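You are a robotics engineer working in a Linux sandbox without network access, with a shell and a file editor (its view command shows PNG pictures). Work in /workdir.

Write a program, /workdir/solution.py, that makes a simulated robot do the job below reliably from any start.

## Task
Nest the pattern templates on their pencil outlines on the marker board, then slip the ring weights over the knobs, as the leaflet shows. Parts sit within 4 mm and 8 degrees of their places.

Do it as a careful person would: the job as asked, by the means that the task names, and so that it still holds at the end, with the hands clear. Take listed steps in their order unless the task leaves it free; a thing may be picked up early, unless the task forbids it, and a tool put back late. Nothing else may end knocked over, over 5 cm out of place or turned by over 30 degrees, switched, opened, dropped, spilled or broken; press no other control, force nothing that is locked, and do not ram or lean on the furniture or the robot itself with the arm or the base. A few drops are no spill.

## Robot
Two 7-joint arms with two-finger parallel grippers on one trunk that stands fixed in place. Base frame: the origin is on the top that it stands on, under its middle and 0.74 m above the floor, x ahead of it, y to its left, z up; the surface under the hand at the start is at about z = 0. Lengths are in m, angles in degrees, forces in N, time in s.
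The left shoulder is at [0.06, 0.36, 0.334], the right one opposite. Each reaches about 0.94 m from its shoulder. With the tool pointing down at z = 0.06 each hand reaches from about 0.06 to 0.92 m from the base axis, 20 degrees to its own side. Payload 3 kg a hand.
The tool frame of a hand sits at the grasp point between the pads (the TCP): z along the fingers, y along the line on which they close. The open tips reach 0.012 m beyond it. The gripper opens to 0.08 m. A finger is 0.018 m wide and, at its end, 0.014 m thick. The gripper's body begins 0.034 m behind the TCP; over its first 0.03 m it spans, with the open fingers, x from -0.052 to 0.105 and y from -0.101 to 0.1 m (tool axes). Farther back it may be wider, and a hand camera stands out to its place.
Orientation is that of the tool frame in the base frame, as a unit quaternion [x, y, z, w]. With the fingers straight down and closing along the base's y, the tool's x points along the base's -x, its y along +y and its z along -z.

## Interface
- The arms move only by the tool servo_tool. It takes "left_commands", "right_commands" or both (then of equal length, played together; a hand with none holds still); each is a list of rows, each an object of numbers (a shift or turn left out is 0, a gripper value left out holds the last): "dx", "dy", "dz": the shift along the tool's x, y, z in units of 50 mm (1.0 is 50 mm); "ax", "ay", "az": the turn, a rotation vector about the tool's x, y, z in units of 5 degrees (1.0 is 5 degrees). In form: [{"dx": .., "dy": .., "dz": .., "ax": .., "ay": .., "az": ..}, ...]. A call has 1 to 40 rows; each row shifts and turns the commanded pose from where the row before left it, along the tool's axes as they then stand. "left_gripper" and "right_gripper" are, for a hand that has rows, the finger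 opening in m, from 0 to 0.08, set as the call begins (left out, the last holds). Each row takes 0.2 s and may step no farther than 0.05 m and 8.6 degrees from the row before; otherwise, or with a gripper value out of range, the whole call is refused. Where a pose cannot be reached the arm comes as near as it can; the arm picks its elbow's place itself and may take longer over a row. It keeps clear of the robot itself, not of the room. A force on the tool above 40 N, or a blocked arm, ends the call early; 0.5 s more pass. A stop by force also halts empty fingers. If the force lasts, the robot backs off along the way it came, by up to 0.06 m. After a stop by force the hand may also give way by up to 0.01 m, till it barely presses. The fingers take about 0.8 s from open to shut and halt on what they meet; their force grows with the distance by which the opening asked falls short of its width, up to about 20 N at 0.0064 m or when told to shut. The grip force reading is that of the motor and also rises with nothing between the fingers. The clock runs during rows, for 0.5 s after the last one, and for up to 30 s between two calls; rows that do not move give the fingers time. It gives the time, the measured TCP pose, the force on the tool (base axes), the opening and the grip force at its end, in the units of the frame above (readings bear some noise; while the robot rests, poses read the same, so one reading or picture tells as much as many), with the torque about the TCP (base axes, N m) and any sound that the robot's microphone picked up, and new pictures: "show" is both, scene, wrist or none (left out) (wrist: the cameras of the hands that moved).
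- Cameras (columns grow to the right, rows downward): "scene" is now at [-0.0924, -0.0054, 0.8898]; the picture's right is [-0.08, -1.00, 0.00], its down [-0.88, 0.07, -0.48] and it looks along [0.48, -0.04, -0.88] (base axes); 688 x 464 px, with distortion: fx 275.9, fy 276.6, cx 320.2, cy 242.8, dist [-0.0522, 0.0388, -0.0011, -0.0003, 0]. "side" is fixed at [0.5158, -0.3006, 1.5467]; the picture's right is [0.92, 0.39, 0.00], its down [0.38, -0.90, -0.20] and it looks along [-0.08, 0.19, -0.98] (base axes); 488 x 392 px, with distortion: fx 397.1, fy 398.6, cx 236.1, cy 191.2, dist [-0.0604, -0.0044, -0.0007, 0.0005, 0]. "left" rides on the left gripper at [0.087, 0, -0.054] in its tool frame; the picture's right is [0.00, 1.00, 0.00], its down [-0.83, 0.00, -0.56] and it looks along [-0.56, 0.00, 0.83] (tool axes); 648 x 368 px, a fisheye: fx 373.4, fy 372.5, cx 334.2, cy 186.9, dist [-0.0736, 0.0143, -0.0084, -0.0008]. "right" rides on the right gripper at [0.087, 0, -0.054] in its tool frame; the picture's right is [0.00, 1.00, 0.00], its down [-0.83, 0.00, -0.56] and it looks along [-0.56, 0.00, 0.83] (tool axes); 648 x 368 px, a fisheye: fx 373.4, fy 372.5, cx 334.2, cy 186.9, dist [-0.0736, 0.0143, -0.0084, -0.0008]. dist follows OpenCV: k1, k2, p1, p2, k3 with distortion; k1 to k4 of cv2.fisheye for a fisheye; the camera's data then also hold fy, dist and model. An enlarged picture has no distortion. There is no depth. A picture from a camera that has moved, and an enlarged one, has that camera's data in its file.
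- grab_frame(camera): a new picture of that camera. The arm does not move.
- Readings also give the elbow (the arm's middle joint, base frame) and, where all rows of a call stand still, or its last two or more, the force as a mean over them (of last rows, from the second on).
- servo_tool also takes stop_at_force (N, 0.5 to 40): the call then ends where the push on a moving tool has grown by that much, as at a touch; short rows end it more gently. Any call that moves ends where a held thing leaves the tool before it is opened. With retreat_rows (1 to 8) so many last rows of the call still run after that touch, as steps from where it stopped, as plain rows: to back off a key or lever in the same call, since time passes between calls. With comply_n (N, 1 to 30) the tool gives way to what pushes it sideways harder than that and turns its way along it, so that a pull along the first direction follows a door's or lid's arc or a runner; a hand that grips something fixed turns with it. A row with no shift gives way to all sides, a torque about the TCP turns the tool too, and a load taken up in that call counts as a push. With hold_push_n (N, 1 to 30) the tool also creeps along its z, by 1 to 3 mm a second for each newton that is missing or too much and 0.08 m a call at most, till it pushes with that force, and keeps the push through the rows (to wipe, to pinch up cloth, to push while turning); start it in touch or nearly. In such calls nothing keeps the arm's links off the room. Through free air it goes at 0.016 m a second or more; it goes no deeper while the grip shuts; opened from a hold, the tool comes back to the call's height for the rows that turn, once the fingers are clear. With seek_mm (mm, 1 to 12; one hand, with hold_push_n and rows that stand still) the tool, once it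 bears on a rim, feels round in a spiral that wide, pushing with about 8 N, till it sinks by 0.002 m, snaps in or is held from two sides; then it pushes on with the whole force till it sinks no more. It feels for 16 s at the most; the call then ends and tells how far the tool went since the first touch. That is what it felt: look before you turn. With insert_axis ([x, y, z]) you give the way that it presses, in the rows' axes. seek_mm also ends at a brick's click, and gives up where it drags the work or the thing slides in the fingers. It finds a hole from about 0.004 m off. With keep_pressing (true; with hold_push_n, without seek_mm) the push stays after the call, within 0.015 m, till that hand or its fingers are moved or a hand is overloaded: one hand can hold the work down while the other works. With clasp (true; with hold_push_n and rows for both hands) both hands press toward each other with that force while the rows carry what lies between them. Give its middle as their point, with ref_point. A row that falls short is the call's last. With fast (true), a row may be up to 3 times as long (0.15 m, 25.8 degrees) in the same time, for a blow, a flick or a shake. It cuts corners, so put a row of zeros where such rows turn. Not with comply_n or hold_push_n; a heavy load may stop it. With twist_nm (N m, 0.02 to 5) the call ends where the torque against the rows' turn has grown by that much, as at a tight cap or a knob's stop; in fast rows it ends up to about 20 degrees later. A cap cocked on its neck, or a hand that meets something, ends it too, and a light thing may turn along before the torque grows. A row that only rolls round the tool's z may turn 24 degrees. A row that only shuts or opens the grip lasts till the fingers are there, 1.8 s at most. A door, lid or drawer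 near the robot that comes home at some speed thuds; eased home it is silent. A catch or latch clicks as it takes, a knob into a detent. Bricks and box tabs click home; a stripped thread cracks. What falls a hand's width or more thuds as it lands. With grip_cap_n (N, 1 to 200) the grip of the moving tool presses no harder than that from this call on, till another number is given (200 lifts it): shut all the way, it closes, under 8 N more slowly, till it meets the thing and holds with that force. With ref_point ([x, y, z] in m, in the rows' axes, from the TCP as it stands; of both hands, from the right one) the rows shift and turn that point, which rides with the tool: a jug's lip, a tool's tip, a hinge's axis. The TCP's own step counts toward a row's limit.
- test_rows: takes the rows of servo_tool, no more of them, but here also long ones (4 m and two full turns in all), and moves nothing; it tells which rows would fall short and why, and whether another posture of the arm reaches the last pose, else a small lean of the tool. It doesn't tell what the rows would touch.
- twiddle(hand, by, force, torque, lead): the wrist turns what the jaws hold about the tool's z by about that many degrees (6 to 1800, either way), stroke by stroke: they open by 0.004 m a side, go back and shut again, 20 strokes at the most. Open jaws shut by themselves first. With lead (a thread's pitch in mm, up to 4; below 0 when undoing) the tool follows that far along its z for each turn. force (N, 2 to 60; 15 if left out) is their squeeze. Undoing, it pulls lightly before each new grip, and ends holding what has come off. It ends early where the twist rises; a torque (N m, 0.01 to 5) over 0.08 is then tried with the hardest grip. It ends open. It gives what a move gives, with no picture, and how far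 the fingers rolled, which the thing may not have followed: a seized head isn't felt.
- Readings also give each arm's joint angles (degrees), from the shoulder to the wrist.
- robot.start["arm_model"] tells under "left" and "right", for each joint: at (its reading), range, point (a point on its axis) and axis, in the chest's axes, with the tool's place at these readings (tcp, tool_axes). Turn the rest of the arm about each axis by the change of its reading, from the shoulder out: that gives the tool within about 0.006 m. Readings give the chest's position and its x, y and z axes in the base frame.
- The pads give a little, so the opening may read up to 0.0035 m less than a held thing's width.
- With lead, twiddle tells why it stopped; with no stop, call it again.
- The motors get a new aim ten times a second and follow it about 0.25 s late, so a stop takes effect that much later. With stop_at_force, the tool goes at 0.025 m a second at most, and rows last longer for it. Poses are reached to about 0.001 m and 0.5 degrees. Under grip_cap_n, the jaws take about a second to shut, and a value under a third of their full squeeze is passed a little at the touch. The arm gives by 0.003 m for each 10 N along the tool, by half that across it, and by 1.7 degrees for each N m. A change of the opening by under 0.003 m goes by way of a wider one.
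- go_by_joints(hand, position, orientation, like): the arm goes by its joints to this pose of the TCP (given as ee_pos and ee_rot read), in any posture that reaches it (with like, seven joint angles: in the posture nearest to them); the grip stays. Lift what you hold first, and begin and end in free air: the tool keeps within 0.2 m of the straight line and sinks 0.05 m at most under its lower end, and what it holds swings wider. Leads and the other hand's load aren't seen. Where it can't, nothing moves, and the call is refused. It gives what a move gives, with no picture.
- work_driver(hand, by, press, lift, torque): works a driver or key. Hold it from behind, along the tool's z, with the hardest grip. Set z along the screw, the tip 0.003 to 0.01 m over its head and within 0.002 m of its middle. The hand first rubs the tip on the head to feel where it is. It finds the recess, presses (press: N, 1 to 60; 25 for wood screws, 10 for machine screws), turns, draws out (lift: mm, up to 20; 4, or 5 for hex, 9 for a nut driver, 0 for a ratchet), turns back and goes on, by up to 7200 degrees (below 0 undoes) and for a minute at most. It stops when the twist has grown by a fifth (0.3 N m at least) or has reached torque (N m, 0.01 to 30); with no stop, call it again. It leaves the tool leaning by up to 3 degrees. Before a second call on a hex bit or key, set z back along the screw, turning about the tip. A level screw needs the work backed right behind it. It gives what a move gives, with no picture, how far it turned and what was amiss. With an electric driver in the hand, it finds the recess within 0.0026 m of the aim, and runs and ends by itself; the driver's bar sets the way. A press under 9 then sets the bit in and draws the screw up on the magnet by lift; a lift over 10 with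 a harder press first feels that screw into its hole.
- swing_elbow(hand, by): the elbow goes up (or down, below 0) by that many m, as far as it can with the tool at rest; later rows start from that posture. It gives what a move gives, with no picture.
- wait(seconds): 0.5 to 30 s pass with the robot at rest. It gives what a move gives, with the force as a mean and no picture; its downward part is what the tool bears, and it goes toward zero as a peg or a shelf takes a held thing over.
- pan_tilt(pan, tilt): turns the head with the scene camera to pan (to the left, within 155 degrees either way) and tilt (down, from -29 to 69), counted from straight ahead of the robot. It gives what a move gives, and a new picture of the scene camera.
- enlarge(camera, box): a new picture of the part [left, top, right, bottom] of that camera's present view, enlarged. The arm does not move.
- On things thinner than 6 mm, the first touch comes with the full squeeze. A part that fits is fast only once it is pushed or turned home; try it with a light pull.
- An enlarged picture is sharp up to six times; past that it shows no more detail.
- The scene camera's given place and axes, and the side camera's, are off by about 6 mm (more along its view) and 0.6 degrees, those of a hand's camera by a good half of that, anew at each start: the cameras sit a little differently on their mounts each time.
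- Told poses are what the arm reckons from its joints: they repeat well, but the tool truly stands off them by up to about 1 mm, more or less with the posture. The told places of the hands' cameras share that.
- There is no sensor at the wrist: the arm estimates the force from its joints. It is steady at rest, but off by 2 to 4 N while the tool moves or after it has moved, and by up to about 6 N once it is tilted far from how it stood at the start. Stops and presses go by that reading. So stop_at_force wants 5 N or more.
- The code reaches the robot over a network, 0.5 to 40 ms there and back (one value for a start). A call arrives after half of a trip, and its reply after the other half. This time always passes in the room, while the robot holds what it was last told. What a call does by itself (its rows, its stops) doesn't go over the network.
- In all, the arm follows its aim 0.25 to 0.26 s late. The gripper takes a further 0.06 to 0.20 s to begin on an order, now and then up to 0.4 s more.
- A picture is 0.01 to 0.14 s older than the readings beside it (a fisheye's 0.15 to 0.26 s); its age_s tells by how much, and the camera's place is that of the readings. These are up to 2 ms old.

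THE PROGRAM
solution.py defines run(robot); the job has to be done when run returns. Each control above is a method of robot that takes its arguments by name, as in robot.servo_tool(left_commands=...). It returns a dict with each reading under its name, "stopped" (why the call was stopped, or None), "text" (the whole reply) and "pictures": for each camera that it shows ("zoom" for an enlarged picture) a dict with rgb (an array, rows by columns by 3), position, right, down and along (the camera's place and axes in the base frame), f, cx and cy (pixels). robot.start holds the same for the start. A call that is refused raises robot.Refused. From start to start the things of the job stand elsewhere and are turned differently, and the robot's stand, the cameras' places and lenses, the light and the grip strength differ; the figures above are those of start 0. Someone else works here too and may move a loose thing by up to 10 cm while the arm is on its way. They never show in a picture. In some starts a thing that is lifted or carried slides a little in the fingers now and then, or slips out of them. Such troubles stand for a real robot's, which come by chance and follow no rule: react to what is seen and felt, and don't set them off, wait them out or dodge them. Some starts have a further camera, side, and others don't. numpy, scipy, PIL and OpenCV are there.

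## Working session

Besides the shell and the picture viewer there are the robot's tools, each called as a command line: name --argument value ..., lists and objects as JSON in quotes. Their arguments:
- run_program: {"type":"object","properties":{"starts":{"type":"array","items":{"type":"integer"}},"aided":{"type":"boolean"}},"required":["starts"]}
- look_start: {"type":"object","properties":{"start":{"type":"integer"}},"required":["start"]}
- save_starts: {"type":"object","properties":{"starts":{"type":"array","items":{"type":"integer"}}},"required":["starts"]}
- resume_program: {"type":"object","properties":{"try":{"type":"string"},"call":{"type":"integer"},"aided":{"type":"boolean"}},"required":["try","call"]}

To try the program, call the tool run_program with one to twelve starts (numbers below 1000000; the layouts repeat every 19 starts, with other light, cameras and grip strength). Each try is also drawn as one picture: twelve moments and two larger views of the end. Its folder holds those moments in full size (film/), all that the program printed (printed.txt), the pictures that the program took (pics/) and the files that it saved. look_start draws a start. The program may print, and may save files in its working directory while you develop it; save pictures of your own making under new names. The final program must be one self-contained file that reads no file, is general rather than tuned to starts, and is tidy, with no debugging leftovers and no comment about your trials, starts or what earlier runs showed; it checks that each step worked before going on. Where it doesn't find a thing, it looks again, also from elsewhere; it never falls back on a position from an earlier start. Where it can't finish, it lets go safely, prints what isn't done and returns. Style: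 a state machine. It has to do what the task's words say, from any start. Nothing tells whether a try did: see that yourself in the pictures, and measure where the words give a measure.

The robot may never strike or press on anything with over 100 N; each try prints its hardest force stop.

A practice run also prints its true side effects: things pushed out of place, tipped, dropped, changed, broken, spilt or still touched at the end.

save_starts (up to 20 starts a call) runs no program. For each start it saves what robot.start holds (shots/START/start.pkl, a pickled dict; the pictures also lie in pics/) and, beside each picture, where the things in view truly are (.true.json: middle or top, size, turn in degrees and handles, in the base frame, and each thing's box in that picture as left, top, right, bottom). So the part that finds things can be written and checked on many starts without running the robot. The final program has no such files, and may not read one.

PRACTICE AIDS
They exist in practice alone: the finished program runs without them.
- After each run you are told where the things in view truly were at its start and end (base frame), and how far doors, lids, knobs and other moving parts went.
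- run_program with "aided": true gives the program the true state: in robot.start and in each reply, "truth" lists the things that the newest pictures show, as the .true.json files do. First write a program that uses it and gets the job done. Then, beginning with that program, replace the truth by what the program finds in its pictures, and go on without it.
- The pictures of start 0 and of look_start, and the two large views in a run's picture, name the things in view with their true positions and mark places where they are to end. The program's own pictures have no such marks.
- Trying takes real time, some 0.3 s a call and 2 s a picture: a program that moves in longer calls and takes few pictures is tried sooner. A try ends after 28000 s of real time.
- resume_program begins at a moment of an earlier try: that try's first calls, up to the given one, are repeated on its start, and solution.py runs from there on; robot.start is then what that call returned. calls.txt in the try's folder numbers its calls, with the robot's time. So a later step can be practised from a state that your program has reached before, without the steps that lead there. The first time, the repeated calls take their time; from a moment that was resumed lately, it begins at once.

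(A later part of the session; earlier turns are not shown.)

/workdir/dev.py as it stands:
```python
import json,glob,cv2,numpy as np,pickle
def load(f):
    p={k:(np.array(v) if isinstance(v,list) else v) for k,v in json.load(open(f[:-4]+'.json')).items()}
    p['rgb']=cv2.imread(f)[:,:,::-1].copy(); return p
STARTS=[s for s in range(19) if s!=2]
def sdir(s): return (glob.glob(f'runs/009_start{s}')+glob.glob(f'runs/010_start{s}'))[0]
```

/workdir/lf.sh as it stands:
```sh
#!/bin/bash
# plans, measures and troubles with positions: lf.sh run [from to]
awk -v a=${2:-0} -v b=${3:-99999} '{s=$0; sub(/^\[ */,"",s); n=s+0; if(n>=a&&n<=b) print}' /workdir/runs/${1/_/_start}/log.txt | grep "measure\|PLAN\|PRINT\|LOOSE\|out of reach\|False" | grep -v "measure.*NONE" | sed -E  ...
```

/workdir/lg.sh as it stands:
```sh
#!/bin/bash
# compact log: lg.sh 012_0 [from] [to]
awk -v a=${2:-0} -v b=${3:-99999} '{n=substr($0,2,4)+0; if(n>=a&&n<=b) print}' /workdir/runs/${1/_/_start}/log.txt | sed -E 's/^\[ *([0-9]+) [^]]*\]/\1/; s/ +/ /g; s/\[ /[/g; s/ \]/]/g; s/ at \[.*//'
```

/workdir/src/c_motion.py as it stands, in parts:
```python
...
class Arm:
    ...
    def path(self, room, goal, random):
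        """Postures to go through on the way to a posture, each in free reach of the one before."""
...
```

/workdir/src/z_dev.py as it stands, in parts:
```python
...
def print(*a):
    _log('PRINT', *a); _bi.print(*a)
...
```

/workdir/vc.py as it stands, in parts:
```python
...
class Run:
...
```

```bash
cd /workdir && ./lf.sh 021_5 440 1400 | cut -c1-170 | awk 'NR<16 || NR>(n-45)' n=$(./lf.sh 021_5 440 1400 | wc -l); python3 vc.py 021_5 1210 1255 1262 1314 1343
```

```text
452 PLAN ring weight left cost 4.1 lean -12 from [396.6 720.2 -0.] to [306.9 91.3] slot [-22. 22. -22. 141. -12. 15. 78.]
458 measure v458 ring weight [1.0] face 1.0 c 1.0 at [396.6 719.2 -0.] [-0. -0. 0.]
463 go_by_joints stopped (left hand): the held thing left the tool
463 PRINT CARRY: the left arm  (stopped (left hand): the held thing left the tool
486 LOOSE 1 ['ring']
490 PLAN ring weight right cost 18.9 lean 47 from [203.5 -376.1 -0.] to [283.5 -376.1] DRAG [-47. 3. 50. 169. 1. 56. 3.]
496 measure v496 ring weight [1.0] face 1.0 c 1.0 at [202.1 -376.9 -0.] [0. 0. 0.]
499 PLAN ring weight left cost 5.1 lean 32 from [283.5 -376.1 -0.] to [306.8 91.3] slot [46. 58. 28. 90. -40. 10. -176.]
508 measure v508 ring weight [0.0] face 1.0 c 0.9 at [255.0 -375.1 -0.] [-0. -0. 1.9]
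508 PLAN ring weight right cost 8.6 lean 47 from [255.0 -375.1 -0.] to [306.8 91.3] slot [56. 5. -38. 168. -37. 51. -10.]
519 measure v519 ring weight [1.0] face 1.0 c 1.0 at [255. -375.5 -0.] [-0. -0. 1.9]
528 SETTLE False 0 [-0.1 -0.0 1.8] [0.1 0.0 -0.2] h 2.3
533 SETTLE False 0 [-0.1 -0.3 1.7] [-0.1 -0.3 0.2] h 2.2
549 measure v549 ring weight [0.7] face 0.9 c 0.7 at [449.4 340.4 0.] [0. 0. -0.]
551 PLAN ring weight left cost 9.1 lean 32 from [449.4 340.4 0.] to [372.5 203.1] slot [-43. 15. 45. 152. 104. 14. 26.]
1113 PLAN ring weight right cost 3.2 lean 22 from [451.6 334.5 6.] to [372.5 203.1] slot [62. 57. -1. 77. -14. 26. -148.]
1121 measure v1121 ring weight [0.3] face 1.0 c 0.7 at [449.6 336.7 6.8] [20.8 5.0 29.4]
1121 PLAN ring weight left cost 14.4 lean 57 from [449.6 336.7 6.8] to [372.5 203.1] slot [-62. 23. 61. 151. 102. 11. 23.]
1130 measure v1130 ring weight [0.7] face 1.0 c 0.7 at [451.6 334.6 6.] [-0. -0. 28.4]
1130 PLAN ring weight right cost 2.8 lean 22 from [451.6 334.6 6.] to [372.5 203.1] slot [63. 57. -2. 77. -15. 27. -145.]
1139 measure v1139 ring weight [0.4] face 1.0 c 0.7 at [449.4 336.8 6.8] [21.3 2.6 35.9]
1139 PLAN ring weight left cost 15.0 lean 57 from [449.4 336.8 6.8] to [372.5 203.1] slot [-82. 41. 65. 164. 6. -9. 96.]
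1147 measure v1147 ring weight [0.8] face 1.0 c 0.8 at [451.6 334.6 6.] [-0. -0. 35.4]
1147 PLAN ring weight right cost 3.2 lean 22 from [451.6 334.6 6.] to [372.5 203.1] slot [64. 57. -3. 76. -15. 28. -141.]
1156 measure v1156 ring weight [0.5] face 1.0 c 0.7 at [449.7 337.1 7.1] [21.7 2.7 34.8]
1156 PLAN ring weight left cost 15.1 lean 57 from [449.7 337.1 7.1] to [372.5 203.1] slot [-30. 12. 32. 152. 116. 19. 20.]
1164 measure v1164 ring weight [0.7] face 1.0 c 0.7 at [451.7 334.5 6.] [-0. -0. 34.3]
1164 PLAN ring weight right cost 3.2 lean 22 from [451.7 334.5 6.] to [372.5 203.1] slot [64. 57. -4. 76. -15. 28. -140.]
1172 measure v1172 ring weight [0.4] face 1.0 c 0.7 at [449.7 336.6 6.9] [21.6 -1.2 45.1]
1172 PLAN ring weight right cost 7.1 lean 32 from [449.7 336.6 6.9] to [415.0 356.6] DRAG [63. 57. -1. 81. -0. 10. -137.]
1176 measure v1176 ring weight [0.6] face 1.0 c 0.7 at [450.0 337.8 8.7] [22.4 -1.8 41.8]
1179 PRINT DRAG: the right arm  (out of reach)
1202 LOOSE 1 ['ring']
1206 PLAN ring weight right cost 1.5 lean 0 from [415.0 356.6 6.9] to [372.8 203.5] slot [58. 65. 4. 58. 22. 53. 81.]
1210 PRINT APPROACH: the ring weight is not where it was
1236 LOOSE 0 []
1255 measure v1255 ring weight [0.5] face 1.0 c 0.6 at [419.1 352.3 7.0] [16.9 13.0 6.7]
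1255 PLAN ring weight right cost 2.1 lean 0 from [419.1 352.3 7.0] to [372.8 203.4] slot [57. 65. 3. 58. 22. 53. 81.]
1262 PRINT APPROACH: the ring weight is not where it was
1282 LOOSE 0 []
1293 measure v1293 ring weight [0.6] face 1.0 c 0.7 at [419.7 353.4 7.2] [19.6 11.2 11.3]
1295 PLAN ring weight right cost 3.0 lean 22 from [419.7 353.4 7.2] to [372.9 203.3] slot [62. 71. 0. 44. 0. 65. -67.]
1302 measure v1302 ring weight [0.6] face 0.9 c 0.7 at [419.3 352.6 7.2] [7.3 2.8 13.0]
1302 PLAN ring weight right cost 1.8 lean 0 from [419.3 352.6 7.2] to [372.9 203.3] slot [58. 66. 7. 54. 1. 56. 107.]
1306 measure v1306 ring weight [0.4] face 1.0 c 0.6 at [417.6 354.5 9.7] [14.5 11.0 1.3]
1306 PLAN ring weight right cost 1.4 lean 12 from [417.6 354.5 9.7] to [372.9 203.3] slot [60. 65. 5. 57. 1. 54. -79.]
1310 measure v1310 ring weight [0.6] face 1.0 c 0.7 at [418.6 352.9 7.2] [9.1 6.5 -2.8]
1310 PLAN ring weight right cost 2.1 lean 12 from [418.6 352.9 7.2] to [372.9 203.3] slot [64. 70. -1. 46. -0. 64. -63.]
1314 measure v1314 ring weight [0.6] face 0.9 c 0.7 at [419.8 352.2 7.6] [4.9 3.6 -7.3]
1315 servo_tool None ['right hand out of reach, approached as far as the arm can: row 4 (row 4: the arm is stretched; short by 0.006 m and 0.0 degrees)']
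1315 PRINT GRASP: the right arm  (out of reach)
1335 LOOSE 1 ['ring']
1339 PLAN ring weight right cost 1.2 lean 0 from [419.8 352.2 7.6] to [372.9 203.3] slot [59. 66. 5. 53. 1. 57. -72.]
1343 measure v1343 ring weight [0.6] face 1.0 c 0.7 at [418.6 352.8 7.3] [6.4 9.4 -8.7]
1350 PRINT SET_DOWN: the ring weight has shifted in the fingers
1361 PLAN ring weight right cost 0.6 lean 12 from [363.2 -133.2 6.] to [372.8 203.1] slot [40. 11. -3. 151. -0. 30. -3.]
1365 measure v1365 ring weight [0.9] face 1.0 c 0.9 at [364.0 -136.0 6.] [-0. 0. -20.]
1369 go_by_joints stopped (right hand): the held thing left the tool
1369 PRINT CARRY: the right arm  (stopped (right hand): the held thing left the tool
1373 PRINT Not done: ring weight (step 7)
1210 seek 0.73 63 80 [417.74 353.82   9.58  16.18  -4.82  52.42]
1255 seek 0.88 76 80 [419.18 352.35   7.09  16.97  13.03   6.79]
1262 seek 0.77 67 80 [418.02 353.87   9.44  15.54   9.67   5.72]
1314 seek 0.92 76 80 [419.84 352.23   7.63   4.98   3.62  -7.33]
1343 seek 0.93 79 80 [418.65 352.89   7.3    6.44   9.47  -8.73]
```

View /tmp/a.png

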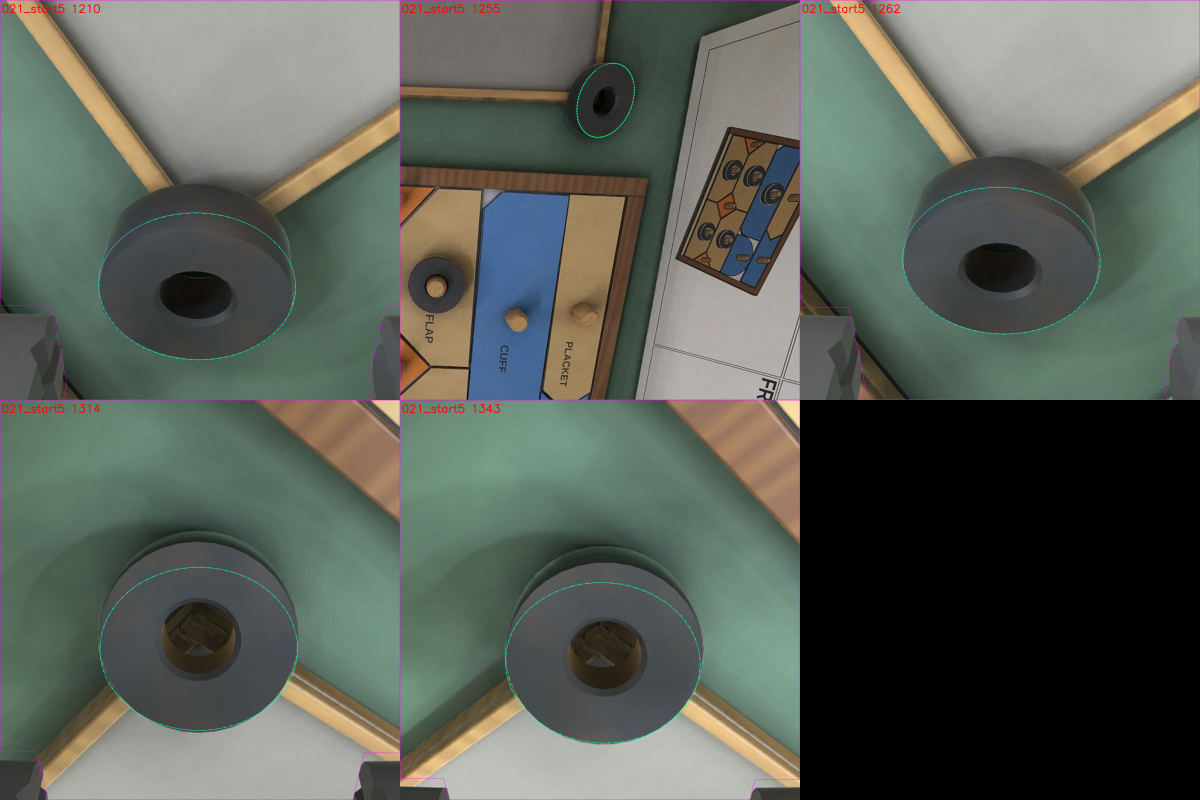

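```bash
cd /workdir && cat tcmd.py; python3 tcmd.py 021_24 287 296 | cut -c1-260; echo; python3 tcmd.py 021_31 449 453 | cut -c1-260; ./lf.sh 021_31 440 520 | cut -c1-200; ./lg.sh 021_14 | grep -B6 -A3 "has shifted" | cut -c1-200
```

```text
from vc import *
R=Run(sys.argv[1]); a,b=int(sys.argv[2]),int(sys.argv[3]); cmd={}
def T(r,s): return make_pose(Rotation.from_quat(r[s+'_ee_rot']).as_matrix(),r[s+'_ee_pos'])
for n,(name,k,r) in enumerate(R.ok,1):
    if name=='go_by_joints': s=k['hand']; cmd[s]=make_pose(Rotation.from_quat(k['orientation']).as_matrix(),k['position'])
    elif name=='servo_tool':
        s='left' if 'left_commands' in k else 'right'
        if s not in cmd: cmd[s]=T(R.start,s)
        for row in k[s+'_commands']:
            g=lambda x:row.get(x,0)
            cmd[s]=cmd[s]@make_pose(Rotation.from_rotvec(np.radians([g('ax'),g('ay'),g('az')])*5).as_matrix(),np.array([g('dx'),g('dy'),g('dz')])*.05)
    elif name!='wait': continue
    if a<=n<=b:
        m=T(r,s); print(n,name[:5],round(r['t'],1),'cmd',cmd[s][:3,3]*1000,'meas',m[:3,3]*1000,'err',(m-cmd[s])[:3,3]*1000,np.degrees(Rotation.from_matrix(m[:3,:3]@cmd[s][:3,:3].T).as_rotvec()),r[s+'_force'],'STOP' if r['stopped'] else '')
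        if r['stopped'] and n<a+5: print(r['text'])
288 servo 413.2 cmd [ 317.5  -122.01   26.65] meas [ 317.2 -122.4   26.5] err [-0.3  -0.39 -0.15] [ 0.05 -0.12  0.15] [-0.3, -1.5, 2.1] 
289 servo 414.6 cmd [ 317.5  -122.01   26.65] meas [ 317.2 -122.4   26.5] err [-0.3  -0.39 -0.15] [ 0.05 -0.12  0.15] [0.1, -0.3, 1.8] 
290 servo 416.5 cmd [ 317.2 -122.4   73.3] meas [ 316.7 -123.    73.2] err [-0.5 -0.6 -0.1] [-0.11 -0.04  0.01] [0.4, -0.4, -2.7] 
291 wait 418.0 cmd [ 317.2 -122.4   73.3] meas [ 316.7 -123.    72.9] err [-0.5 -0.6 -0.4] [ 0. -0. -0.] [0.4, 0.8, -2.3] 
292 wait 419.5 cmd [ 317.2 -122.4   73.3] meas [ 316.7 -123.    72.9] err [-0.5 -0.6 -0.4] [ 0. -0. -0.] [0.0, 0.3, -2.7] 
293 go_by 420.2 cmd [ 369.75 -222.    439.27] meas [ 316.6 -123.1   73.3] err [ -53.15   98.9  -365.97] [ 3.17 -8.76 40.25] [0.6, -2.1, -1.1] STOP
294 wait 421.7 cmd [ 369.75 -222.    439.27] meas [ 316.7 -123.1   73.5] err [ -53.05   98.9  -365.77] [ 3.17 -8.76 40.25] [0.3, -2.5, -1.7] 
295 wait 423.2 cmd [ 369.75 -222.    439.27] meas [ 316.7 -123.1   73.5] err [ -53.05   98.9  -365.77] [ 3.17 -8.76 40.25] [0.4, -2.7, -2.0] 
296 go_by 425.6 cmd [ 395.52 -222.    439.27] meas [ 395.4 -222.6  439.5] err [-0.12 -0.6   0.23] [ 0.13 -0.38  0.09] [0.5, -1.7, -1.0] 

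449 wait 679.8 cmd [281.88 465.69  69.7 ] meas [282.  466.   69.2] err [ 0.12  0.31 -0.5 ] [-0.1   0.15  0.02] [1.8, -2.3, 3.4] 
451 servo 683.0 cmd [280.84 465.93  16.9 ] meas [280.7 465.2  17.2] err [-0.14 -0.73  0.3 ] [-0.1   0.15  0.02] [0.7, -3.8, 3.9] STOP
t: 683.0
left_ee_pos: [0.2807, 0.4652, 0.0172]
left_ee_rot: [0.459, 0.794, 0.198, -0.346]
left_force: [0.7, -3.8, 3.9]
left_moment: [-0.31, -0.09, -0.09]
left_gripper_width: 0.0524
left_grip_force: 0.0
left_joint angles: [43.2, 25.7, -41.7, 163.1, -45.3, 32.2, -13.6]
left_elbow: [0.2381, 0.2681, 0.592]
right_ee_pos: [0.3795, -0.4698, 0.4391]
right_ee_rot: [0.0, 0.983, 0.0, -0.181]
right_force: [-0.7, 0.4, 0.0]
right_moment: [-0.05, 0.0, 0.01]
right_gripper_width: 0.08
right_grip_force: 0.2
right_joint angles: [-14.9, -26.4, -0.4, 127.2, -5.6, 99.4, -15.2]
right_elbow: [-0.0048, -0.3429, 0.6541]
left joints allow a turn about the tool's z of: [200.0, -200.0]
chest position: [-0.0002, 0.0001, 0.334]
chest axes: [[1.0, 0.0, 0.0], [0.0, 1.0, 0.0], [0.0, 0.0, 1.0]]
stopped in row 9 (left hand): the force on the tool changed by as much as was asked; the commanded pose now lies on the row's line, as far along as the tool got
452 wait 684.5 cmd [280.84 465.93  16.9 ] meas [280.7 465.2  17.2] err [-0.14 -0.73  0.3 ] [-0.1   0.15  0.02] [1.6, -4.2, 3.0] 
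453 servo 687.5 cmd [280.68 465.82  77.5 ] meas [280.4 465.9  77.4] err [-0.28  0.08 -0.1 ] [-0.1   0.15  0.02] [1.1, -2.4, 4.8] 
444 PLAN ring weight left cost 6.8 lean 47 from [281.8 465.6 -0.] to [423.6 294.3] SPARE [51. 9. -53. 166. -50. 46. -15.]
450 measure v450 ring weight [1.0] face 1.0 c 1.0 at [280.8 465.9 0.] [0. 0. 0.]
451 PRINT GRASP: the left arm  (stopped in row 9 (left hand): the force on the tool changed by as much as was asked
472 LOOSE 1 ['ring']
476 PLAN ring weight left cost 6.9 lean 47 from [280.8 465.9 0.] to [431.0 294.4] SPARE [51. 9. -53. 166. -51. 46. -15.]
481 measure v481 ring weight [1.0] face 1.0 c 1.0 at [281.0 465.6 -0.] [0. 0. 0.]
482 PRINT GRASP: the left arm  (stopped in row 9 (left hand): the force on the tool changed by as much as was asked
503 LOOSE 1 ['ring']
507 PLAN ring weight left cost 7.7 lean 47 from [281.0 465.6 -0.] to [414.5 303.8] SPARE [51. 9. -53. 166. -50. 46. -15.]
512 measure v512 ring weight [1.0] face 1.0 c 1.0 at [280.9 465.8 -0.] [0. 0. 0.]
519 PLAN ring weight left cost 0.8 lean 12 from [414.5 303.8 6.] to [421.3 -50.5] slot [16. 8. -6. 156. -11. 27. -19.]
157 GRASP
160 CARRY
161 go right [240.93 -184.4 80.5] [24. 14. -1. 153. 37. 67. 9.] dq 0.7
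162 go right [319.22 -223.87 77.2] [10. 13. -6. 155. 58. 64. 11.] dq 2.5
162 SET_DOWN
164 load v164 sup 0.00 d [-0. 0. 0.] [0. 0. 0.]
164 PRINT SET_DOWN: the vent gusset has shifted in the fingers
164 RECOVER
166 CARRY
167 go right [443.46 -490.63 83.2] [-16. 33. 6. 115. -19. 88. -8.] dq 0.6
```

```bash
cd /workdir && cat > /tmp/w.py <<'E'
import sys; sys.path.insert(0,'/workdir')
from vc import *
R=Run(sys.argv[1])
for n in range(int(sys.argv[2]),int(sys.argv[3])+1):
    name,k,r=R.ok[n-1]
    if name=='enlarge': continue
    s=sys.argv[4]; print(n,name,r['t'],r[s+'_gripper_width'],r[s+'_grip_force'],r[s+'_ee_pos'],r[s+'_force'],r[s+'_joint angles'],r['stopped'])
E
cp /tmp/w.py tw.py; python3 tw.py 021_24 288 296 right; python3 tw.py 021_31 480 483 left;  python3 tw.py 021_31 511 515 left; python3 tcmd.py 021_31 482 482 | head -1; python3 tcmd.py 021_31 513 513| head -1; python3 tw.py 021_14 158 170 right; python3 vc.py 021_31 450 021_14 164; ./lf.sh 021_14 160 200 | cut -c1-200
```

```text
288 servo_tool 413.2 0.0239 0.1 [0.3172, -0.1224, 0.0265] [-0.3, -1.5, 2.1] [39.0, 16.3, 3.1, 155.1, -1.6, 20.6, 3.2] None
289 servo_tool 414.6 0.0129 45.6 [0.3172, -0.1224, 0.0265] [0.1, -0.3, 1.8] [38.9, 16.3, 3.1, 155.1, -1.5, 20.6, 3.1] None
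290 servo_tool 416.5 0.0 34.6 [0.3167, -0.123, 0.0732] [0.4, -0.4, -2.7] [38.3, 6.5, 4.1, 157.0, -0.2, 28.4, 2.3] None
291 wait 418.0 0.0 34.7 [0.3167, -0.123, 0.0729] [0.4, 0.8, -2.3] [38.3, 6.6, 4.1, 157.0, -0.2, 28.4, 2.3] None
292 wait 419.5 0.0 34.8 [0.3167, -0.123, 0.0729] [0.0, 0.3, -2.7] [38.3, 6.6, 4.1, 157.0, -0.2, 28.4, 2.3] None
293 go_by_joints 420.2 0.0 34.9 [0.3166, -0.1231, 0.0733] [0.6, -2.1, -1.1] [38.2, 6.5, 4.2, 157.0, -0.2, 28.5, 2.3] stopped (right hand): the held thing left the tool; the commanded pose is now the measured one
294 wait 421.7 0.0 34.9 [0.3167, -0.1231, 0.0735] [0.3, -2.5, -1.7] [38.2, 6.5, 4.2, 157.0, -0.2, 28.5, 2.3] None
295 wait 423.2 0.0 34.6 [0.3167, -0.1231, 0.0735] [0.4, -2.7, -2.0] [38.2, 6.5, 4.2, 157.0, -0.2, 28.5, 2.3] None
296 go_by_joints 425.6 0.0 34.8 [0.3954, -0.2226, 0.4395] [0.5, -1.7, -1.0] [21.3, -22.5, -2.4, 123.9, 5.8, 98.1, 18.9] None
480 wait 733.5 0.0521 0.0 [0.2807, 0.4656, 0.0699] [2.9, -2.5, 3.1] [48.8, 8.3, -50.6, 166.5, -51.7, 46.3, -13.9] None
482 servo_tool 736.6 0.0521 0.1 [0.2805, 0.4654, 0.0171] [-0.7, -0.7, 4.3] [43.6, 25.8, -42.1, 163.2, -45.4, 31.9, -13.6] stopped in row 9 (left hand): the force on the tool changed by as much as was asked; the commanded pose now lies on the row's line, as far along as the tool got
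483 wait 738.1 0.0521 0.0 [0.2806, 0.4654, 0.0171] [0.0, -0.4, 4.7] [43.6, 25.8, -42.1, 163.2, -45.4, 31.9, -13.6] None
511 wait 785.3 0.0521 0.1 [0.2811, 0.466, 0.0696] [2.5, -2.4, 3.1] [48.5, 8.4, -50.5, 166.4, -51.5, 46.2, -14.1] None
513 servo_tool 788.1 0.0521 0.1 [0.2806, 0.4658, 0.0172] [2.3, -3.1, 6.9] [43.5, 25.8, -42.2, 163.2, -46.0, 31.7, -13.1] None
514 servo_tool 789.4 0.041 38.0 [0.2808, 0.4657, 0.0172] [2.5, -1.8, 3.8] [43.3, 25.7, -41.9, 163.1, -45.7, 32.0, -13.6] None
515 servo_tool 791.6 0.041 37.4 [0.2812, 0.4653, 0.0699] [1.8, -1.5, 1.0] [47.3, 8.1, -49.3, 166.3, -51.4, 46.4, -14.6] None
482 servo 736.6 cmd [281.04 465.68  16.9 ] meas [280.5 465.4  17.1] err [-0.54 -0.28  0.2 ] [-0.16  0.06 -0.01] [-0.7, -0.7, 4.3] STOP
513 servo 788.1 cmd [280.94 465.84  16.9 ] meas [280.6 465.8  17.2] err [-0.34 -0.04  0.3 ] [-0.08 -0.23 -0.13] [2.3, -3.1, 6.9] 
158 servo_tool 238.0 0.0199 0.1 [0.1727, -0.2955, 0.0245] [2.0, 0.0, 0.1] [43.8, 21.0, -2.2, 162.4, -11.5, 53.5, -0.4] None
159 servo_tool 239.7 0.0089 27.9 [0.1729, -0.2954, 0.0244] [2.4, 0.0, -0.2] [43.6, 21.0, -2.2, 162.3, -11.2, 53.5, -0.4] None
160 servo_tool 241.8 0.0089 27.9 [0.173, -0.2953, 0.077] [0.5, 0.6, -0.8] [43.3, 7.9, -1.6, 165.7, -10.3, 63.2, -1.9] None
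161 go_by_joints 243.9 0.0089 28.4 [0.2414, -0.1843, 0.0807] [-1.2, 0.6, 0.0] [23.5, 13.6, -1.0, 153.3, 36.4, 67.4, 8.8] None
162 go_by_joints 245.1 0.0089 28.4 [0.3191, -0.2239, 0.0772] [-2.8, 1.4, -0.5] [12.2, 13.7, -8.4, 155.0, 58.2, 64.6, 10.1] None
163 wait 246.1 0.0089 27.6 [0.3195, -0.2237, 0.0775] [-1.9, 1.1, 0.0] [12.2, 13.7, -8.4, 154.9, 58.0, 64.6, 10.2] None
165 wait 247.6 0.0089 28.0 [0.3194, -0.2237, 0.0775] [-1.8, 1.1, 0.0] [12.2, 13.7, -8.4, 154.9, 58.0, 64.6, 10.2] None
166 wait 249.1 0.0089 28.0 [0.3195, -0.2237, 0.0775] [-1.7, 0.9, -0.4] [12.2, 13.7, -8.4, 154.9, 58.0, 64.6, 10.2] None
167 go_by_joints 251.9 0.0089 28.1 [0.4436, -0.4907, 0.0836] [0.1, 2.6, 0.5] [-15.6, 33.5, 5.2, 114.9, -18.9, 87.7, -8.8] None
168 servo_tool 255.4 0.0089 28.0 [0.4433, -0.4906, 0.0305] [-0.4, 2.6, 4.6] [-15.2, 40.5, 4.5, 112.6, -19.4, 83.3, -7.4] None
169 servo_tool 256.8 0.0199 0.0 [0.4433, -0.4905, 0.0295] [0.2, 2.4, 0.3] [-15.2, 40.6, 4.5, 112.5, -19.4, 83.2, -7.4] None
170 servo_tool 258.1 0.0199 0.0 [0.4423, -0.4905, 0.0768] [1.0, 0.0, 0.1] [-15.2, 34.2, 4.7, 114.9, -18.7, 87.0, -8.7] None
450 part 1.0 80 80 [280.84 465.93   0.     0.     0.     0.  ]
164 part 0.0 5 12 [ 317.53 -220.33   53.11   -0.14    0.15  -88.51]
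164 PRINT SET_DOWN: the vent gusset has shifted in the fingers
175 PLAN vent gusset right cost 2.3 lean 22 from [439.6 -491.1 6.] to [317.0 -221.3] slot [-3. 11. -12. 150. -46. 28. -43.]
179 measure v179 vent gusset [0.91, 0.0] face 1.0 c 0.9 at [440.1 -491.5 6.] [-0. 0. -20.0]
194 PLAN diamond gusset right cost 0.6 lean 12 from [410.2 -542.1 6.] to [312.2 -93.8] slot [-15. 12. -11. 149. -0. 31. -11.]
198 measure v198 diamond gusset [1.0] face 1.0 c 1.0 at [408.4 -542.1 6.] [0. 0. 5.3]
```

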